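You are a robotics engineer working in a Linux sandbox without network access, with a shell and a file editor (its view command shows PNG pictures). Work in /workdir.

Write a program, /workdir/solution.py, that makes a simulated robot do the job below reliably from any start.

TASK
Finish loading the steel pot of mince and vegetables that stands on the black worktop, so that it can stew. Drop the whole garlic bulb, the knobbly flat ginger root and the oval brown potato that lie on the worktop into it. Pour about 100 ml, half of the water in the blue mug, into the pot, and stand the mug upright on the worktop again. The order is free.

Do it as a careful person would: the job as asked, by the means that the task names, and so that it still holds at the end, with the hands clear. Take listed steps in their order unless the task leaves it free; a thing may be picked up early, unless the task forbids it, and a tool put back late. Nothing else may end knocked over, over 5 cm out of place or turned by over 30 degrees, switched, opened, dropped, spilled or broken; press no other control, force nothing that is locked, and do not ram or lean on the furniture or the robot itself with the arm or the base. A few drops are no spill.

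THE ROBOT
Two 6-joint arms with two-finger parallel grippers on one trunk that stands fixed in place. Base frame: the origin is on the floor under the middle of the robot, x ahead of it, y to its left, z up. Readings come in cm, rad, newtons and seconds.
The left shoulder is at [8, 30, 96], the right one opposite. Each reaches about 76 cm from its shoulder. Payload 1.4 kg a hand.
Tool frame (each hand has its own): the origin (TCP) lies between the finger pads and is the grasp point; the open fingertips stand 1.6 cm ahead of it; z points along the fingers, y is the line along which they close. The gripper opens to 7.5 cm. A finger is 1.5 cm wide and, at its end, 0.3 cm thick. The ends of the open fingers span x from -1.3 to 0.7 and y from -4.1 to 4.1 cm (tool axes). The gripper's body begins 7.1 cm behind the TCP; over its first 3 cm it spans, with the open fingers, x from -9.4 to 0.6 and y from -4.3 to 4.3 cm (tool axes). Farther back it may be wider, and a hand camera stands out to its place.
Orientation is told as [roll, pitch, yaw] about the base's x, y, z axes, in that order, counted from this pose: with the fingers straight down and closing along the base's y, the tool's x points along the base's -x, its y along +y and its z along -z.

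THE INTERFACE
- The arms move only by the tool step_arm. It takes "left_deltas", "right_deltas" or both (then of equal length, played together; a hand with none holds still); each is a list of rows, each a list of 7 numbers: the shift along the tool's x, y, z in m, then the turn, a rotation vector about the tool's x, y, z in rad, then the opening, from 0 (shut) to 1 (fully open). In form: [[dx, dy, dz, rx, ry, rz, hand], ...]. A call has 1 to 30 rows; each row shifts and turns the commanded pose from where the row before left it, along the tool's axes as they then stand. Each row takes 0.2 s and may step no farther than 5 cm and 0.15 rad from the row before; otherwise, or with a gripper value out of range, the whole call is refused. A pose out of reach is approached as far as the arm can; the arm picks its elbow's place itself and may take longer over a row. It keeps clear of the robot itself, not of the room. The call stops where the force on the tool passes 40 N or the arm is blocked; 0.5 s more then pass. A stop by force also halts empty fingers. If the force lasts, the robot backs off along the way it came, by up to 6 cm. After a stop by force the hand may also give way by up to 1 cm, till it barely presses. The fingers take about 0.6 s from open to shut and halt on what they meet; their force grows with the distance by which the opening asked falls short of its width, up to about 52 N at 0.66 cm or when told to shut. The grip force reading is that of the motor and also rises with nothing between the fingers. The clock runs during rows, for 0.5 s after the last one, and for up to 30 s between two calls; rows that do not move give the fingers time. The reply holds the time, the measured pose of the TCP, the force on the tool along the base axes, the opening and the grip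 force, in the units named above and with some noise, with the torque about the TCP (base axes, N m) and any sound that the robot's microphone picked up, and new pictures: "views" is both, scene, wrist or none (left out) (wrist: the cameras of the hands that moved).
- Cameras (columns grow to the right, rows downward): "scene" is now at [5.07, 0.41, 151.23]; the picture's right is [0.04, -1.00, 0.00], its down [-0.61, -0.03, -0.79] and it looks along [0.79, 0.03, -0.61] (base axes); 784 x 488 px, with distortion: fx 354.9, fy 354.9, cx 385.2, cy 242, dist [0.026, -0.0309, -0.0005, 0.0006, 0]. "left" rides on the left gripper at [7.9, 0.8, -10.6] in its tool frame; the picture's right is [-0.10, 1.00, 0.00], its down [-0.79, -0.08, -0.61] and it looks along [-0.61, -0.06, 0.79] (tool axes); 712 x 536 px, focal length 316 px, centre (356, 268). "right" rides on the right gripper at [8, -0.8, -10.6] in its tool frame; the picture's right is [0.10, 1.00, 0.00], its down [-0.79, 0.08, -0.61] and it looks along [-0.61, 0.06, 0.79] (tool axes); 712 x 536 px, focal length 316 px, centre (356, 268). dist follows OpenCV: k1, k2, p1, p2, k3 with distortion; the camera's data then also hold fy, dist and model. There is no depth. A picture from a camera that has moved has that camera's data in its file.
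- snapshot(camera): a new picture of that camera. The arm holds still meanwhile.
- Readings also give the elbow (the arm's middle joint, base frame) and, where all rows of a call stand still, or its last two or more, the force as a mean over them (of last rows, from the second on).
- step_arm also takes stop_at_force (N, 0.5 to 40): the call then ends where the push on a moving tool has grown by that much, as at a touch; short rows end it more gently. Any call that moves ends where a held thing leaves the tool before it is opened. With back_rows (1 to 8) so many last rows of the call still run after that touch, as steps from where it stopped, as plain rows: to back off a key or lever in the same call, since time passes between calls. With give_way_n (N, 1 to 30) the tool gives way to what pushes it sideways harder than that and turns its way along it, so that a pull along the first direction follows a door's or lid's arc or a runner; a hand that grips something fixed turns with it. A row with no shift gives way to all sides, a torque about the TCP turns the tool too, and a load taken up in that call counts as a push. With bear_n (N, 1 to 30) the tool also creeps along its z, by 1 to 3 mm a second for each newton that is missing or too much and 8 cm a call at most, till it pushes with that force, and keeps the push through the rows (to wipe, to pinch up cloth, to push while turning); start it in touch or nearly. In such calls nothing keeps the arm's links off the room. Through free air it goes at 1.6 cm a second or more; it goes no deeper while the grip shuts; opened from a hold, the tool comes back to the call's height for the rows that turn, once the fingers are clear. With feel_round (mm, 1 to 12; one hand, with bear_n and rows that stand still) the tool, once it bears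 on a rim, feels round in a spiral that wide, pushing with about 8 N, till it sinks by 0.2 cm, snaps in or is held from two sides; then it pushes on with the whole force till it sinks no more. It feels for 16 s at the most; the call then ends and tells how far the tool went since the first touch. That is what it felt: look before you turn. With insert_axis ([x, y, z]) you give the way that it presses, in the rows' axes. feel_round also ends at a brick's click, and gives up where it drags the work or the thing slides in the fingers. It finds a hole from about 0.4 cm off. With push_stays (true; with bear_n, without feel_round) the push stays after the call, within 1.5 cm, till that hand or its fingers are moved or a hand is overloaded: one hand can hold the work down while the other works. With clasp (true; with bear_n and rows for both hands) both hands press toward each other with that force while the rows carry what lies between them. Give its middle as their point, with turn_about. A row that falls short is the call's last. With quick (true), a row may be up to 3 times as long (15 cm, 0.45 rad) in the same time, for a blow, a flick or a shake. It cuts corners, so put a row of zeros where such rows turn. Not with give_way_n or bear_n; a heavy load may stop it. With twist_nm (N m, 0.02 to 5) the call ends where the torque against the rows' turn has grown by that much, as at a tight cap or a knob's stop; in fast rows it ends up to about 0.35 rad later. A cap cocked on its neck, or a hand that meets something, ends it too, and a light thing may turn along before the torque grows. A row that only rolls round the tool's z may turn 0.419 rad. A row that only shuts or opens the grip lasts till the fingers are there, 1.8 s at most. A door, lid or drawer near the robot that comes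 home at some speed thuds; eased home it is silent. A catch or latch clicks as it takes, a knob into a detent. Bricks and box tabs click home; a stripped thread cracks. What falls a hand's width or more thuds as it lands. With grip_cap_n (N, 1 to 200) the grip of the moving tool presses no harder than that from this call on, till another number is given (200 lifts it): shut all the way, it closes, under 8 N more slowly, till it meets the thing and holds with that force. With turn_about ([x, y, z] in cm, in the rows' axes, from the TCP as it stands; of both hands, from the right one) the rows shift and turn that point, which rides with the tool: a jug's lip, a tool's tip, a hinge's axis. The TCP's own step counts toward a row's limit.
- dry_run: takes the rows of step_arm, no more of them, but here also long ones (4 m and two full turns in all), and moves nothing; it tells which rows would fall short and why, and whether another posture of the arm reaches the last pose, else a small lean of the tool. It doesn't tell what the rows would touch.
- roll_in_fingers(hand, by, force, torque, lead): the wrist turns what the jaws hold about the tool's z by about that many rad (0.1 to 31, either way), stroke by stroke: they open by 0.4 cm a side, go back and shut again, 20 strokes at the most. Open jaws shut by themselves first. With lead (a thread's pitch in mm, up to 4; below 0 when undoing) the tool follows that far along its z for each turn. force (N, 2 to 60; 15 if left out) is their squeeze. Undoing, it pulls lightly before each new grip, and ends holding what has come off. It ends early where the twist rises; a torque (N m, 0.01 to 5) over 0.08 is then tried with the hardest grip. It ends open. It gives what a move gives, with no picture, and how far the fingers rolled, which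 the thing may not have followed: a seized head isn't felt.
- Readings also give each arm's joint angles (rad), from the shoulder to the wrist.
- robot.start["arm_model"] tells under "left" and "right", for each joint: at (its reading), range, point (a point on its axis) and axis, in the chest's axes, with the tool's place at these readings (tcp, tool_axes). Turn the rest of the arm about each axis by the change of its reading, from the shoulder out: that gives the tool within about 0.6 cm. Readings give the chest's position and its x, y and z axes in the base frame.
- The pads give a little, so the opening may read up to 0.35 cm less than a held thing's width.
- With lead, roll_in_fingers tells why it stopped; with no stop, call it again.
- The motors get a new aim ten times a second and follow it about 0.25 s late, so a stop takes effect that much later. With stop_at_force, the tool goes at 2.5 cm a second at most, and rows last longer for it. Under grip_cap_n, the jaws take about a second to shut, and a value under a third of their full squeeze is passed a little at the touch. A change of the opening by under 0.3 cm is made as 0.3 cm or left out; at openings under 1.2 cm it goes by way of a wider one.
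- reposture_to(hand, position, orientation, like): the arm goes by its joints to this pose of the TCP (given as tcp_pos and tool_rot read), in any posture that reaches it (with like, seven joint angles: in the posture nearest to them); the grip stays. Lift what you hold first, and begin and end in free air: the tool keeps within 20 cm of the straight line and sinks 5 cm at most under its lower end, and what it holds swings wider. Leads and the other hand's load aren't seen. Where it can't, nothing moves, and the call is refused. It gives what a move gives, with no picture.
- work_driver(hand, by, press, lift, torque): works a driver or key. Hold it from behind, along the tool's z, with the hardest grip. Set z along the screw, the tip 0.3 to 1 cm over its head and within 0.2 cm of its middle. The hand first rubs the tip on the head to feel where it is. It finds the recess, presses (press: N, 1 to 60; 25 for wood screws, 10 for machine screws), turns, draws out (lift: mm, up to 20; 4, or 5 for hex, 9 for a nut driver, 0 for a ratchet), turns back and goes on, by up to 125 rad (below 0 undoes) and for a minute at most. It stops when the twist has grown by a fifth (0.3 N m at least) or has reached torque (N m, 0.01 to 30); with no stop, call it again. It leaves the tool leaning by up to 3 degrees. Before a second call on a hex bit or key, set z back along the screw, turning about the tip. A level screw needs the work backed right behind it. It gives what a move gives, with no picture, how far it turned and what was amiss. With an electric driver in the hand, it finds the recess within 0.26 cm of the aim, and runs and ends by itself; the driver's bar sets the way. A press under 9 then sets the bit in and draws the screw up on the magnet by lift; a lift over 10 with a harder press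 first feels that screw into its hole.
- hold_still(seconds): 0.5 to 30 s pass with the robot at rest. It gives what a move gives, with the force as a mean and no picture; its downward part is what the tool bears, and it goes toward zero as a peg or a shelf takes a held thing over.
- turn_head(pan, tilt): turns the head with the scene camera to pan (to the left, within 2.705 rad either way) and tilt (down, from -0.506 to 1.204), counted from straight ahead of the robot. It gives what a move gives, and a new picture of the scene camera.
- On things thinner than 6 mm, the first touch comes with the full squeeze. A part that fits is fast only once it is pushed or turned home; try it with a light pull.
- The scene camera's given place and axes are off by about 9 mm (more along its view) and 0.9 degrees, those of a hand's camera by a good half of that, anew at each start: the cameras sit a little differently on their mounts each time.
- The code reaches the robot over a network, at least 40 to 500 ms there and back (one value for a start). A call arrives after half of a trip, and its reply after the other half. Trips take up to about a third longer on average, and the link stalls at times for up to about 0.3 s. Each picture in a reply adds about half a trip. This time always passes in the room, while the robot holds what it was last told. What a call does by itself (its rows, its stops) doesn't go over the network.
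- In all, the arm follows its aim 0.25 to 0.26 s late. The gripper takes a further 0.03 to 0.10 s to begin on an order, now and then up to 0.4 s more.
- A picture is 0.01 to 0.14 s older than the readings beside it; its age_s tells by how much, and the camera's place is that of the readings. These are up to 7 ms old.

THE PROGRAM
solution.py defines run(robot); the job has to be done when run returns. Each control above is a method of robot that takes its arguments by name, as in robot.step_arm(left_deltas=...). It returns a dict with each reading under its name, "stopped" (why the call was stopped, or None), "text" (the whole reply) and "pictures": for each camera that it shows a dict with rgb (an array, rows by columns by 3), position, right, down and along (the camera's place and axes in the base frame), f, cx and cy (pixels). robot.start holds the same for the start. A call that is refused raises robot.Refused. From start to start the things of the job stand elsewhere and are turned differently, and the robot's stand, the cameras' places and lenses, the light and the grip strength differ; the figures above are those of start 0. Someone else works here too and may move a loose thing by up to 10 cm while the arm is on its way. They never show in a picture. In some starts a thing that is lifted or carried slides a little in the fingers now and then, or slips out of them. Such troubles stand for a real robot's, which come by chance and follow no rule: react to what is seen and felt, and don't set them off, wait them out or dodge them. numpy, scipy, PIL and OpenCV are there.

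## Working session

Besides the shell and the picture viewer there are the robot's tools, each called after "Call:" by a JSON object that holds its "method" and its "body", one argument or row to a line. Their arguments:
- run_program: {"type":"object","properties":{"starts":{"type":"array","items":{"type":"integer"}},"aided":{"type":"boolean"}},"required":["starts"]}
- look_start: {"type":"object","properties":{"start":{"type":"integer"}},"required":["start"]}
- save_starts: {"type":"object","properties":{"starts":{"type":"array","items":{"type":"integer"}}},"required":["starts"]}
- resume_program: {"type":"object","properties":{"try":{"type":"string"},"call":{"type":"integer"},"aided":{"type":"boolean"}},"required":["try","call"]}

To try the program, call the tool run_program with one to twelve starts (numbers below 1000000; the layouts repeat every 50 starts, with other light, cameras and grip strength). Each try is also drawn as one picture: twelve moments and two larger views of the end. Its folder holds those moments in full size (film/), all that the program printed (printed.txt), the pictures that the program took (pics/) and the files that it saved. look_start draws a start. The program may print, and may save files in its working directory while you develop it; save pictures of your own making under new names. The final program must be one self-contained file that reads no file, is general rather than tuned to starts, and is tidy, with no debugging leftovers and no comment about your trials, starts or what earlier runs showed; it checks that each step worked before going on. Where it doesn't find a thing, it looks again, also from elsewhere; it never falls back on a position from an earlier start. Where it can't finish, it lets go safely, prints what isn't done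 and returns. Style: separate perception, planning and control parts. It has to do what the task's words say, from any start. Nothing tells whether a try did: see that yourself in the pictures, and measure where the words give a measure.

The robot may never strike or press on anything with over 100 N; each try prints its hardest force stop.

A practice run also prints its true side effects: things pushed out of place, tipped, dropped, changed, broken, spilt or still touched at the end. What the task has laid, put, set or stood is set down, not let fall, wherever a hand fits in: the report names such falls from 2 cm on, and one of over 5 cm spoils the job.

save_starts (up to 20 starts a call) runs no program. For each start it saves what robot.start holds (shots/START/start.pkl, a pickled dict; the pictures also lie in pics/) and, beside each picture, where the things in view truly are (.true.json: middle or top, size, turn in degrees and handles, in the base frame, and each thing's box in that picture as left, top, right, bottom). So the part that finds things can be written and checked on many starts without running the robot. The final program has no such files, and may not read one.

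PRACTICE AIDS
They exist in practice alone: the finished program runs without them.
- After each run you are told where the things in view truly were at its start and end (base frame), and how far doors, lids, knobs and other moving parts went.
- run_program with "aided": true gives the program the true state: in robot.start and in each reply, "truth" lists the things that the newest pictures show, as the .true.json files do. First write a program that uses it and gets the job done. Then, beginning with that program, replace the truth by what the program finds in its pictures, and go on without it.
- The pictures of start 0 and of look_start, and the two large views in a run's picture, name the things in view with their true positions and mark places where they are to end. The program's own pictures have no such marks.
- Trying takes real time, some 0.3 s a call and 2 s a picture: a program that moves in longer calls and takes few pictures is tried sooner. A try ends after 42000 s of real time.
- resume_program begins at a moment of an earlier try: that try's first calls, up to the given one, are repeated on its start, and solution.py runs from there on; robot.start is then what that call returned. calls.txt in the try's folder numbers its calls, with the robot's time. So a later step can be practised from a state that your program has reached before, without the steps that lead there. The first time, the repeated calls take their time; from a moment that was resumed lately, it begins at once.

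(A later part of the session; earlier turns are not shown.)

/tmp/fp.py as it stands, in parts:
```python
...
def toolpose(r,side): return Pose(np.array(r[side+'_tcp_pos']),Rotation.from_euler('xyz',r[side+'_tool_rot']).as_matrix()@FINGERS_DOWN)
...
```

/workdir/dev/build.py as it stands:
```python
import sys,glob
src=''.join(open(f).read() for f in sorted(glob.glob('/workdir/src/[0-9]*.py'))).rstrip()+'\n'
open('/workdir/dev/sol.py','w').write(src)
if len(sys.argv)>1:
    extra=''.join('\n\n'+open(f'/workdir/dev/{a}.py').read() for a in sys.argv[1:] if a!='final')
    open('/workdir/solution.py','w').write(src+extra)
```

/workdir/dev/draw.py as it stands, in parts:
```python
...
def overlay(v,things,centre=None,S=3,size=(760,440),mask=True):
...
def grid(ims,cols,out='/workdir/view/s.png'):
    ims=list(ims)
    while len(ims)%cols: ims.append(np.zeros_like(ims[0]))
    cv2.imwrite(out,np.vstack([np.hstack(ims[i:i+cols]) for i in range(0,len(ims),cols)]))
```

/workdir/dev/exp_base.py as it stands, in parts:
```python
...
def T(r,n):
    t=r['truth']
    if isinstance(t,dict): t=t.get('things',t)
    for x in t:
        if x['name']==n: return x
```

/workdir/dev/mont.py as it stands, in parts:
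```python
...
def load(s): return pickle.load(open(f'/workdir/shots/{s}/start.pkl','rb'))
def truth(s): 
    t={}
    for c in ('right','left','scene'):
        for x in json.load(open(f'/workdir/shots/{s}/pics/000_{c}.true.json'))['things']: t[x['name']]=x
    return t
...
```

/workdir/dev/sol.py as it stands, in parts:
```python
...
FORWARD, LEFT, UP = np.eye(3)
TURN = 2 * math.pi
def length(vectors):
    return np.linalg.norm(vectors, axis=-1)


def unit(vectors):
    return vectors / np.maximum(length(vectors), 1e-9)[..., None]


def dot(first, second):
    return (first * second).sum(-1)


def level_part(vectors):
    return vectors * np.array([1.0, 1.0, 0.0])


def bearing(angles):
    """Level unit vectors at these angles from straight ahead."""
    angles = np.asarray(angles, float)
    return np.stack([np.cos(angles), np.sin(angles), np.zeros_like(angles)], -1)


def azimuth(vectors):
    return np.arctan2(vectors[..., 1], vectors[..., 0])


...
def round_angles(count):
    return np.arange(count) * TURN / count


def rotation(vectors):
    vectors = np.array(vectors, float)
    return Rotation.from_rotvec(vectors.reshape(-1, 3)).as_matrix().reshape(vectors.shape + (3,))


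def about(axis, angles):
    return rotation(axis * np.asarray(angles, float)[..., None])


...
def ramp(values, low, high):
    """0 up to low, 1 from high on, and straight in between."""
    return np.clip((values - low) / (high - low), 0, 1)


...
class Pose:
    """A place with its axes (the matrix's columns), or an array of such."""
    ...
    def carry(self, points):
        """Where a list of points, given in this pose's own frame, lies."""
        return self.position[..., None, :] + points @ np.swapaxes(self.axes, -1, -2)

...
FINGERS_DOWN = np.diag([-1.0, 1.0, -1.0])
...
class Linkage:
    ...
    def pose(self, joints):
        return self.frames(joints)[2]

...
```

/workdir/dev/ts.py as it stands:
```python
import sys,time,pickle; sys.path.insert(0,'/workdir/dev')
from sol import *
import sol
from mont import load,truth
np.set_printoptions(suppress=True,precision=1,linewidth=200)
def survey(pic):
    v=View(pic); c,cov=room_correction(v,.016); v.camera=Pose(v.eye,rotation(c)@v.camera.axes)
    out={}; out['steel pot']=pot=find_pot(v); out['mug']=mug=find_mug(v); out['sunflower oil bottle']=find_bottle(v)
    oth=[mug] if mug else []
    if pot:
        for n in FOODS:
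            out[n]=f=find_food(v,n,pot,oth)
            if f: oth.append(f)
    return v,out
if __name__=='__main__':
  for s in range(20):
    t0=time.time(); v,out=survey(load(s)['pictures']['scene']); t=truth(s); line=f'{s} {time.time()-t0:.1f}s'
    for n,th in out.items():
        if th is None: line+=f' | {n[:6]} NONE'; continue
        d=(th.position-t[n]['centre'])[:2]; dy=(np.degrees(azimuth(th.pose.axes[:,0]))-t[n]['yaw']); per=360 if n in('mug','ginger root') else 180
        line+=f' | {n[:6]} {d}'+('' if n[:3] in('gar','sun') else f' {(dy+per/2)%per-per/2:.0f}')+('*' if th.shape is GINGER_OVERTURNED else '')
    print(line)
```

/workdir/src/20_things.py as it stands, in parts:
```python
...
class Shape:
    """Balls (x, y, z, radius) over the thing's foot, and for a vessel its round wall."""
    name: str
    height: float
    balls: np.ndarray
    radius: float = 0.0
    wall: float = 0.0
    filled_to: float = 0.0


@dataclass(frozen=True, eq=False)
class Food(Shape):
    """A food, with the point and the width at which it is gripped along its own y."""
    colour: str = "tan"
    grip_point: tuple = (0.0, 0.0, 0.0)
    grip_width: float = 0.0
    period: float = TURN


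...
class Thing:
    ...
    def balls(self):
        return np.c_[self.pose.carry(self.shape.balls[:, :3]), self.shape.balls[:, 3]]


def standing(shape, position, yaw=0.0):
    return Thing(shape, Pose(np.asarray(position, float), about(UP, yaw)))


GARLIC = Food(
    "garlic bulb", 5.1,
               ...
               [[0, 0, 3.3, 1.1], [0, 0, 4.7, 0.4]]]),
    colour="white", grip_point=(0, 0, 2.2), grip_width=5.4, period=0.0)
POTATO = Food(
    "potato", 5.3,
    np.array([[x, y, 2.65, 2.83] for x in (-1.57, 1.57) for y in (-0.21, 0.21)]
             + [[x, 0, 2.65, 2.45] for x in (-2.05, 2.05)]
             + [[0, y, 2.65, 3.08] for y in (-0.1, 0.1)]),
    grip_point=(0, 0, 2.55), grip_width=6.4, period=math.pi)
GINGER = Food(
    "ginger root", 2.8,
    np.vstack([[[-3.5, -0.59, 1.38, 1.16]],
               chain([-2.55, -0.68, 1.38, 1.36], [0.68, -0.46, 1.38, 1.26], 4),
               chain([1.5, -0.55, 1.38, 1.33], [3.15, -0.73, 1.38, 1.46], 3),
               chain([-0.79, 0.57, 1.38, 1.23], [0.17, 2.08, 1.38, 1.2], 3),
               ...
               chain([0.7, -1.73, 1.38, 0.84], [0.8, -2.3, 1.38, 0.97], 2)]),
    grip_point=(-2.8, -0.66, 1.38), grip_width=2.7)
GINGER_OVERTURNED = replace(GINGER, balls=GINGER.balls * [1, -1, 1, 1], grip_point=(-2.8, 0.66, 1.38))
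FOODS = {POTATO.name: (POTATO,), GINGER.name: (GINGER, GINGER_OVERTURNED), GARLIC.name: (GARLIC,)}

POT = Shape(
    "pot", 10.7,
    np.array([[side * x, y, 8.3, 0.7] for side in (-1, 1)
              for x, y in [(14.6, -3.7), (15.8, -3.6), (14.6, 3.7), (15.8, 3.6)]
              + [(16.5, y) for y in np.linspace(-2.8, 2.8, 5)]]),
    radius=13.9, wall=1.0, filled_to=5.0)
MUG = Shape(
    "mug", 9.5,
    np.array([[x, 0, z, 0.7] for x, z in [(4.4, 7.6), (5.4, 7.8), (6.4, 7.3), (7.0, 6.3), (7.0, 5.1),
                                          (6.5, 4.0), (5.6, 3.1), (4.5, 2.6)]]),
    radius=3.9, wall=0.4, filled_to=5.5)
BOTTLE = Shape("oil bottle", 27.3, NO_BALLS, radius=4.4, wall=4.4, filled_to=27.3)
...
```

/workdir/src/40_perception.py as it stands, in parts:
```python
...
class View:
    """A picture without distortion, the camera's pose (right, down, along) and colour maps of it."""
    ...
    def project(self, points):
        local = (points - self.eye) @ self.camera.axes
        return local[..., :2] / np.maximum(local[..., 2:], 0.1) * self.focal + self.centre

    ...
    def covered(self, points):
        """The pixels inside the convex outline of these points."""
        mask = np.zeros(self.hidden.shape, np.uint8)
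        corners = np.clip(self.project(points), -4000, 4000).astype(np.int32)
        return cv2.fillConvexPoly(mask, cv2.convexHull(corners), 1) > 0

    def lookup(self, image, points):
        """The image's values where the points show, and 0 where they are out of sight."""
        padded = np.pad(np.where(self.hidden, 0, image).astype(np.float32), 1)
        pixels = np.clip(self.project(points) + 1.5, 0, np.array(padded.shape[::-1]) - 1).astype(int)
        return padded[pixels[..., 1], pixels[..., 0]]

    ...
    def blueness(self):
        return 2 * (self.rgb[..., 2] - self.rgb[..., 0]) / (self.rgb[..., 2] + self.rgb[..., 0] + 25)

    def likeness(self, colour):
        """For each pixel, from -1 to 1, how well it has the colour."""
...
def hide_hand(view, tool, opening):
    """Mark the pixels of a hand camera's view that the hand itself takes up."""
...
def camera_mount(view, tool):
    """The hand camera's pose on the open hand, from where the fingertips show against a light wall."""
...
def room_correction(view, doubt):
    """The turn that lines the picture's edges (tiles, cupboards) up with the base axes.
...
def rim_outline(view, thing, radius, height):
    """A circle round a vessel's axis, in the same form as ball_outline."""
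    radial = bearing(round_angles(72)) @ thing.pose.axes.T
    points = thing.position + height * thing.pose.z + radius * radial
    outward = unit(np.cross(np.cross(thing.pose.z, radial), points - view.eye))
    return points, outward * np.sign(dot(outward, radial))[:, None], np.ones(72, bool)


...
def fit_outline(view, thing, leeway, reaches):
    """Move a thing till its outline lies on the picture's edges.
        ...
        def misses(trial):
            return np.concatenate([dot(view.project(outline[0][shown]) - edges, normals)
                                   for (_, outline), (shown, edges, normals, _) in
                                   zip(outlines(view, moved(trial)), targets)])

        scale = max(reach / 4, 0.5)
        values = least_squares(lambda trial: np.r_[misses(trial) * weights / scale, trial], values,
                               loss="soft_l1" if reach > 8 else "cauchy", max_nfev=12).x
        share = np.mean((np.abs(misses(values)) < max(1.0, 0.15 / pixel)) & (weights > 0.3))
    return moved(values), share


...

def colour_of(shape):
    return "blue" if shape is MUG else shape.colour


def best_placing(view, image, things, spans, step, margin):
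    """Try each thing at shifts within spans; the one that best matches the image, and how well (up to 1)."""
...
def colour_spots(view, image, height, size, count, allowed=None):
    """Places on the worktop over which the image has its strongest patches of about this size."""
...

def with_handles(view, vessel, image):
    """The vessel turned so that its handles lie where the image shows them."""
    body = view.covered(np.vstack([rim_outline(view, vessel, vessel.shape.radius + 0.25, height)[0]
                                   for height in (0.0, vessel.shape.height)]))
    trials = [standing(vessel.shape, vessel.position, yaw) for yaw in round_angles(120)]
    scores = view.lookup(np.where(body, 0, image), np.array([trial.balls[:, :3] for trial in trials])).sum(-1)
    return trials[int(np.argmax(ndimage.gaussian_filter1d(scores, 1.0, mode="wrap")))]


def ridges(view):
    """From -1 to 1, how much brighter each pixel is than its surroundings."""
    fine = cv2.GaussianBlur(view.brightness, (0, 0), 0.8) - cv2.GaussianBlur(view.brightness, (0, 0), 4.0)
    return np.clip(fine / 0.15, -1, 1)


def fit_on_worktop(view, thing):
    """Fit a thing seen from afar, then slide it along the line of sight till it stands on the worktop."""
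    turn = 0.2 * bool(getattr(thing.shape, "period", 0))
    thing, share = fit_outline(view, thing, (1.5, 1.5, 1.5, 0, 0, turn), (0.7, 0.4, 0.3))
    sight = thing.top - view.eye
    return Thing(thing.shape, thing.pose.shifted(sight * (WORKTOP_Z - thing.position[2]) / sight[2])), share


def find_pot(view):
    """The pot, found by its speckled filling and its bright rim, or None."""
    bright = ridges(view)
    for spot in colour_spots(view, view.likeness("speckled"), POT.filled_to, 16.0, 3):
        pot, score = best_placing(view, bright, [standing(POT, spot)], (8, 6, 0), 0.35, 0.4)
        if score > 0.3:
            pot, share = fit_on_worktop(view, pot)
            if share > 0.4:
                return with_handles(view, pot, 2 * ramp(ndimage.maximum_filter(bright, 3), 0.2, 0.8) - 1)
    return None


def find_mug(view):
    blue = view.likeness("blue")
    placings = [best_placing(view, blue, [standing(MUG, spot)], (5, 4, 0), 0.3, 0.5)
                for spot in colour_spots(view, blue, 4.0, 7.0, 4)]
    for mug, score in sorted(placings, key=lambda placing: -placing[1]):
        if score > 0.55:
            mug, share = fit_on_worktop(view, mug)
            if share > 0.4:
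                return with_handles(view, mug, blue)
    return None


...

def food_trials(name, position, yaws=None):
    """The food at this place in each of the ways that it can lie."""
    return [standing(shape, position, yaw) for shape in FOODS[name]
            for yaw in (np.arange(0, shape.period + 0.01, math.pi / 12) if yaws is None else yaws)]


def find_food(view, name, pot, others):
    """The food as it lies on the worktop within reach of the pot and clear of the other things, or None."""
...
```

View /workdir/view/s.png

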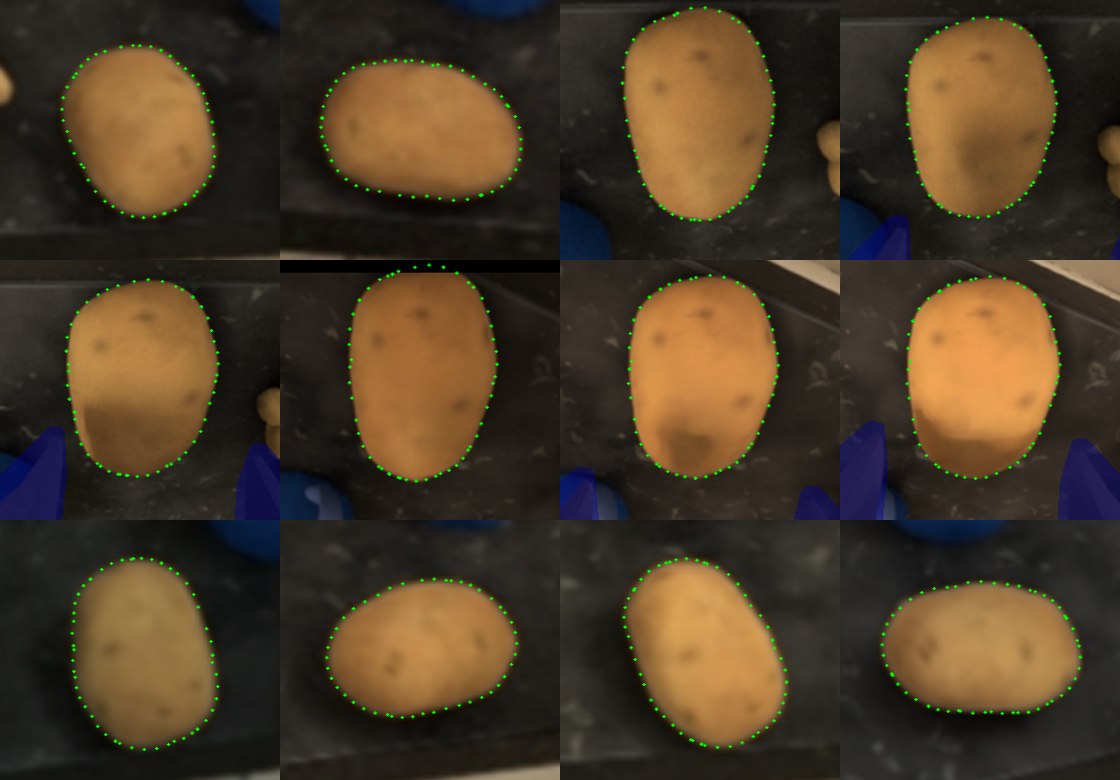

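```bash
cd /workdir; df -h . | tail -1; python3 - <<'E'
p='src/20_things.py'; s=open(p).read()
a=s.index('POTATO = Food('); b=s.index('GINGER = Food(')
s=s[:a]+'''POTATO = Food(
    "potato", 5.3,
    np.array([[-1.67, -0.69, 2.2, 2.38], [-1.34, 1.21, 2.62, 2.04], [1.5, -0.36, 2.85, 2.66],
              [0.63, 0.52, 3.05, 2.46], [-2.02, 0.29, 2.32, 2.46], [2.0, -0.13, 2.98, 2.34],
              [-0.24, -0.51, 2.56, 2.69], [-0.6, 1.06, 2.82, 2.15], [-2.45, -0.51, 2.4, 1.95],
              [-2.18, 0.65, 2.4, 2.22], [2.27, -0.58, 2.92, 2.14], [1.85, 0.66, 3.05, 2.01]]),
    grip_point=(-0.3, 0, 2.6), grip_width=6.4)
'''+s[b:]
s=s.replace('    period: float = TURN\n','    is_round: bool = False\n').replace('period=0.0)','is_round=True)')
a=s.index('GINGER_OVERTURNED'); b=s.index('POT = Shape(')
s=s[:a]+'''FOODS = (POTATO, GINGER, GARLIC)

'''+s[b:]
s=s.replace('''GARLIC = Food(''','''def overturned(food):
    x, y, z = food.grip_point
    return replace(food, balls=food.balls * [1, -1, -1, 1] + [0, 0, food.height, 0],
                   grip_point=(x, -y, food.height - z))


GARLIC = Food(''',1)
s=s.replace('''    filled_to: float = 0.0
''','''    filled_to: float = 0.0
    colour: str = ""
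    is_round: bool = True
''').replace('''    colour: str = "tan"
''','').replace('''    grip_width: float = 0.0
    is_round: bool = False
''','''    grip_width: float = 0.0
''').replace(', is_round=True)',')').replace('    grip_point=(-0.3','    colour="tan", is_round=False, grip_point=(-0.3').replace('    grip_point=(-2.8','    colour="tan", is_round=False, grip_point=(-2.8').replace('filled_to=5.5)','filled_to=5.5, colour="blue")')
open(p,'w').write(s)

p='src/40_perception.py'; s=open(p).read()
s=s.replace('''def colour_of(shape):
    return "blue" if shape is MUG else shape.colour


''','')
s=s.replace("share = np.mean((np.abs(misses(values)) < max(1.0, 0.15 / pixel)) & (weights > 0.3))","share = np.mean(np.exp(-(misses(values) / max(1.0, 0.15 / pixel)) ** 2) * (weights > 0.3))")
s=s.replace('turn = 0.2 * bool(getattr(thing.shape, "period", 0))\n    thing, share = fit_outline(view, thing, (1.5','turn = 0.0 if thing.shape.is_round else 0.3\n    thing, share = fit_outline(view, thing, (1.5')
a=s.index('def with_handles'); b=s.index('def ridges')
s=s[:a]+'''def vessel_pixels(view, vessel, grow=0.0):
    return view.covered(np.vstack([rim_outline(view, vessel, vessel.shape.radius + grow, height)[0]
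                                   for height in (0.0, vessel.shape.height)]))


def with_handles(view, vessel, beside, before):
    """The vessel turned so that its handles lie where they show, beside its body or before it."""
    body = vessel_pixels(view, vessel, 0.2)
    yaws = round_angles(120)
    points = Pose(vessel.position, about(UP, yaws)).carry(vessel.shape.balls[:, :3])
    in_front = dot(points - vessel.position, level_part(view.eye - vessel.position)) > 0
    scores = view.lookup(np.where(body, 0, beside), points) + in_front * view.lookup(np.where(body, before, 0), points)
    best = np.argmax(ndimage.gaussian_filter1d(scores.sum(-1), 1.0, mode="wrap"))
    return standing(vessel.shape, vessel.position, yaws[best])


def with_mug_handle(view, mug):
    """The handle is blue like the body, but paler."""
    blue = view.likeness("blue")
    wall = vessel_pixels(view, mug) & (blue > 0.9) & ~view.hidden
    if not wall.any():
        return mug
    paler = ramp(np.median(view.blueness[wall]) - view.blueness, 0.1, 0.3) * (blue > 0)
    return with_handles(view, mug, blue, 1.3 * paler - 0.3)


'''+s[b:]
a=s.index('def find_pot'); b=s.index('def find_mug')
s=s[:a]+'''def find_pot(view):
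    """The pot, found by its speckled filling and its bright rim, or None."""
    bright = ridges(view)
    for spot in colour_spots(view, view.likeness("speckled"), POT.filled_to, 16.0, 3):
        trials = [standing(POT, spot + nearer * unit(view.eye - spot)) for nearer in (-4, -2, 0, 2, 4)]
        pot, score = best_placing(view, bright, trials, (8, 6, 0), 0.35, 0.4)
        if score > 0.3:
            pot, share = fit_on_worktop(view, pot)
            if share > 0.5:
                wire = 2 * ramp(ndimage.maximum_filter(bright, 3), 0.2, 0.8) - 1
                return with_handles(view, pot, wire, np.minimum(wire, 0.5))
    return None


'''+s[b:]
s=s.replace("return with_handles(view, mug, blue)\n    return None","return with_mug_handle(view, mug)\n    return None")
a=s.index('def food_trials')
s=s[:a]+'''def find_food(view, food, pot, others):
    """The food as it lies on the worktop, near the pot and clear of the other things, or None."""
    image = view.likeness(food.colour)
    for vessel in (thing for thing in [pot, *others] if thing.shape.radius):
        image = np.where(view.covered(rim_outline(view, vessel, vessel.shape.radius, vessel.shape.height)[0]), 0, image)

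    def allowed(places):
        distance = length(places - pot.position)
        free = [length(places - thing.position) > 3.0 + thing.shape.radius for thing in others]
        return np.all([distance > POT.radius, distance < 52.0, *free], 0)

    ways = [(food, [0.0], 0.0)] if food.is_round else [
        (shape, yaws, odds) for shape, odds in ((food, 0.0), (overturned(food), -0.08))
        for yaws in round_angles(24).reshape(2, 12)]
    placings = [(*best_placing(view, image, [standing(shape, spot, yaw) for yaw in yaws], (1.6, 1.6, 0), 0.4, 0.4), odds)
                for spot in colour_spots(view, image, food.height / 2, 5.5, 6, allowed) for shape, yaws, odds in ways]
    best, best_match = None, 1.3
    for thing, score, odds in sorted(placings, key=lambda placing: -placing[1])[:4]:
        thing, share = fit_on_worktop(view, thing)
        if score + share + odds > best_match:
            best, best_match = thing, score + share + odds
    return best


def find_again(view, thing, span):
    """A thing in a hand camera's view, within span of where it is expected, or None."""
    image = cv2.GaussianBlur(view.likeness(thing.shape.colour).astype(np.float32), (0, 0), 1.5)
    best, best_match = None, 0.85
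    for turns in [[0.0]] if thing.shape.is_round else [[-0.25, 0.0, 0.25], [math.pi]]:
        trials = [Thing(thing.shape, Pose(thing.position, about(UP, turn) @ thing.pose.axes)) for turn in turns]
        found, _ = best_placing(view, image, trials, (span,) * 3, 0.45, 0.55)
        found, score = best_placing(view, image, [found], (0.6,) * 3, 0.15, 0.35)
        leeway = (1, 1, 1, 0, 0, 0.0 if thing.shape.is_round else 0.3)
        found, share = fit_outline(view, found, leeway, (0.6, 0.35, 0.2, 0.15))
        if score + share > best_match:
            best, best_match = found, score + share + 0.05
    return best


'''
open(p,'w').write(s)
p='dev/ts.py'; s=open(p).read()
s=s.replace("for n in FOODS:\n            out[n]=f=find_food(v,n,pot,oth)","for n in FOODS:\n            out[n.name]=f=find_food(v,n,pot,oth)")
s=s[:s.index("if __name__")]+'''def toolpose(r,side): return Pose(np.array(r[side+'_tcp_pos']),Rotation.from_euler('xyz',r[side+'_tool_rot']).as_matrix()@FINGERS_DOWN)
def report(tag,pic,t,LOG):
    LOG.clear(); v,out=survey(pic); line=f'{tag}'; ref=None
    for n,th in out.items():
        if n[:3]=='sun': continue
        nm=n.replace('steel ',''); sc=sorted([l[2] for l in LOG if l[0]=='s' and l[1]==nm])[::-1]+[0,0]; f=[l[2] for l in LOG if l[0]=='f' and l[1]==nm]+[0]
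        line+=f'|{nm[:3]} {sc[0]*100:.0f}+{max(f)*100:.0f}'
        if th is None or n not in t: line+=' NONE'; continue
        c=np.array(t[n]['centre'])-(1.9*bearing(np.radians(t[n]['yaw'])) if n=='mug' else 0)
        d=(th.position-c)[:2]; dy=(np.degrees(azimuth(th.pose.axes[:,0]))-t[n]['yaw']); per=180 if n=='steel pot' else 360
        if ref is None: ref=d
        else: d=d-ref
        if np.abs(d).max()>1.2: line+=f' {d[0]:.1f},{d[1]:.1f}'
        line+=('' if n[:3] in('gar','sun') else f' {(dy+per/2)%per-per/2:.0f}°')+('*' if th.shape not in (POT,MUG,*FOODS) else '')
    print(line)
if __name__=='__main__':
    from spy import *
    spy('best_placing',lambda a,r:('s',r[0].shape.name,r[1])); spy('fit_outline',lambda a,r:('f',r[0].shape.name,r[1]))
    for s in range(20): report(s,load(s)['pictures']['scene'],truth(s),LOG)
'''
open(p,'w').write(s)
E
python3 dev/build.py && time python3 dev/ts.py
cat > /tmp/w.py <<'E'
import sys; sys.path.insert(0,'/workdir/dev')
from ts import *; from draw import *
ims=[]
for run,s,tags in (('005_start13',13,('look','look2')),('004_start2',2,('mug',)),('004_start4',4,('mug',)),('004_start12',12,('mug',))):
    log=pickle.load(open(f'runs/{run}/log.pkl','rb')); t=truth(s)['mug']; side='right'
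    mount=[camera_mount(View(r['pictures'][side]),toolpose(r,side)) for tag,sd,cp,cR,r in log if tag=='wall' and sd==side][0]
    for tag,sd,cp,cR,r in [l for l in log if l[0] in tags][-2:][:2 if s==13 else 1]:
        v=View(r['pictures'][side]); T=toolpose(r,side); v.camera=T@mount; hide_hand(v,T,r[side+'_width'])
        c,cov=room_correction(v,.05); v.camera=Pose(T.position,rotation(c)@T.axes)@mount
        p=np.array(t['centre'])-1.9*bearing(np.radians(t['yaw'])); p[2]=92
        m=find_again(v,standing(MUG,p),3.2); m2,sh=fit_outline(v,m,(1,1,1,.05,.05,0),(.2,.15))
        print(run,tag,m.position-p,'tilt',np.degrees(m2.pose.z[:2]),round(sh,2),'handle',np.degrees(azimuth(with_mug_handle(v,m).pose.axes[:,0])).round(),t['yaw'])
        far=azimuth(m.position-v.eye); az=far+np.linspace(-1.5,1.5,150); dep=np.arange(0,9.5,.04)
        P=m.top+3.5*bearing(az)[None]-dep[:,None,None]*UP; uv=v.project(P).astype(np.float32)
        un=cv2.remap(v.rgb,uv[...,0],uv[...,1],cv2.INTER_LINEAR)[:,:,::-1]; un=((un/np.percentile(un,90,axis=(0,1)))**2*230).clip(0,255).astype(np.uint8)
        for d in range(10): un[int(d/.04),:6]=(0,0,255)
        ims.append(np.vstack([overlay(v,[],m.top,1.3,(260,240)),cv2.resize(un,(260,357))]))
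grid(ims,5)
E
python3 /tmp/w.py
```

```text
/dev/vda        252G  1.8G   80G   3% /
0|pot 68+94 0°|mug 95+84 -0°|pot 100+96 -1°|gin 80+86 -0°|gar 99+86
1|pot 70+95 0°|mug 25+0 NONE|pot 100+95 -0°|gin 77+85 -1°|gar 100+84
2|pot 66+90 0°|mug 94+83 -3°|pot 93+96 -0°|gin 75+86 -1°|gar 99+86
3|pot 71+96 1.6,-0.1 0°|mug 100+88 -144°|pot 97+95 -1°|gin 75+82 -1°|gar 96+85
4|pot 67+93 -0°|mug 99+88 -1°|pot 97+96 -0°|gin 84+86 -0°|gar 100+82
5|pot 68+92 0°|mug 100+95 2°|pot 100+94 -0°|gin 78+84 -0°|gar 100+82
6|pot 66+95 0°|mug 95+84 4°|pot 100+96 -0°|gin 86+88 0°|gar 65+51 NONE
7|pot 70+95 -1.7,-0.0 0°|mug 100+89 -171°|pot 95+94 1°|gin 79+86 -1°|gar 100+85
8|pot 67+94 0°|mug 97+86 0°|pot 100+94 -0°|gin 76+83 -0°|gar 100+83
9|pot 69+95 0°|mug 94+89 0°|pot 94+94 1°|gin 83+86 -0°|gar 100+88
10|pot 68+95 0°|mug 84+69 128°|pot 100+94 -1°|gin 88+84 -0°|gar 100+80
11|pot 68+92 1.3,0.6 0°|mug 66+59 0°|pot 95+95 0°|gin 75+85 -1°|gar 99+83
12|pot 68+95 1.9,-0.1 -0°|mug 93+87 -2°|pot 68+45 NONE|gin 78+84 -1°|gar 96+86
13|pot 66+95 0°|mug 94+87 -3°|pot 94+94 -1°|gin 82+82 -0°|gar 100+79
14|pot 66+92 1.5,-0.5 0°|mug 96+75 -4°|pot 99+96 1°|gin 76+83 -1°|gar 95+77
15|pot 69+96 0°|mug 97+92 -1°|pot 97+94 1°|gin 84+86 -0°|gar 100+85
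16|pot 68+94 0°|mug 100+91 146°|pot 98+93 0°|gin 84+82 -0°|gar 98+83
17|pot 67+93 0°|mug 100+82 -15°|pot 97+96 1°|gin 80+84 -0°|gar 100+83
18|pot 66+95 0°|mug 99+85 -157°|pot 96+95 -0°|gin 75+88 0°|gar 65+50 NONE
19|pot 67+94 -1.6,-0.7 0°|mug 100+82 -11°|pot 100+96 1°|gin 86+83 -1°|gar 100+83
005_start13 look [-0.1 -0.4  0.3] tilt [-0.1 -0.3] 0.91 handle -105.0 -105.0
005_start13 look2 [-1.2 -0.2  0.2] tilt [-0.1  0.1] 0.9 handle -129.0 -105.0
004_start2 mug [-0.1 -0.1  0.6] tilt [0.1 0.2] 0.96 handle -174.0 -171.0
004_start4 mug [-0.6 -0.   1.3] tilt [0.2 0.1] 0.94 handle 165.0 166.0
004_start12 mug [-0.   0.1  1.1] tilt [ 0.  -0.4] 0.93 handle -84.0 -82.0
real	0m33.445s
user	0m32.163s
sys	0m1.201s
```

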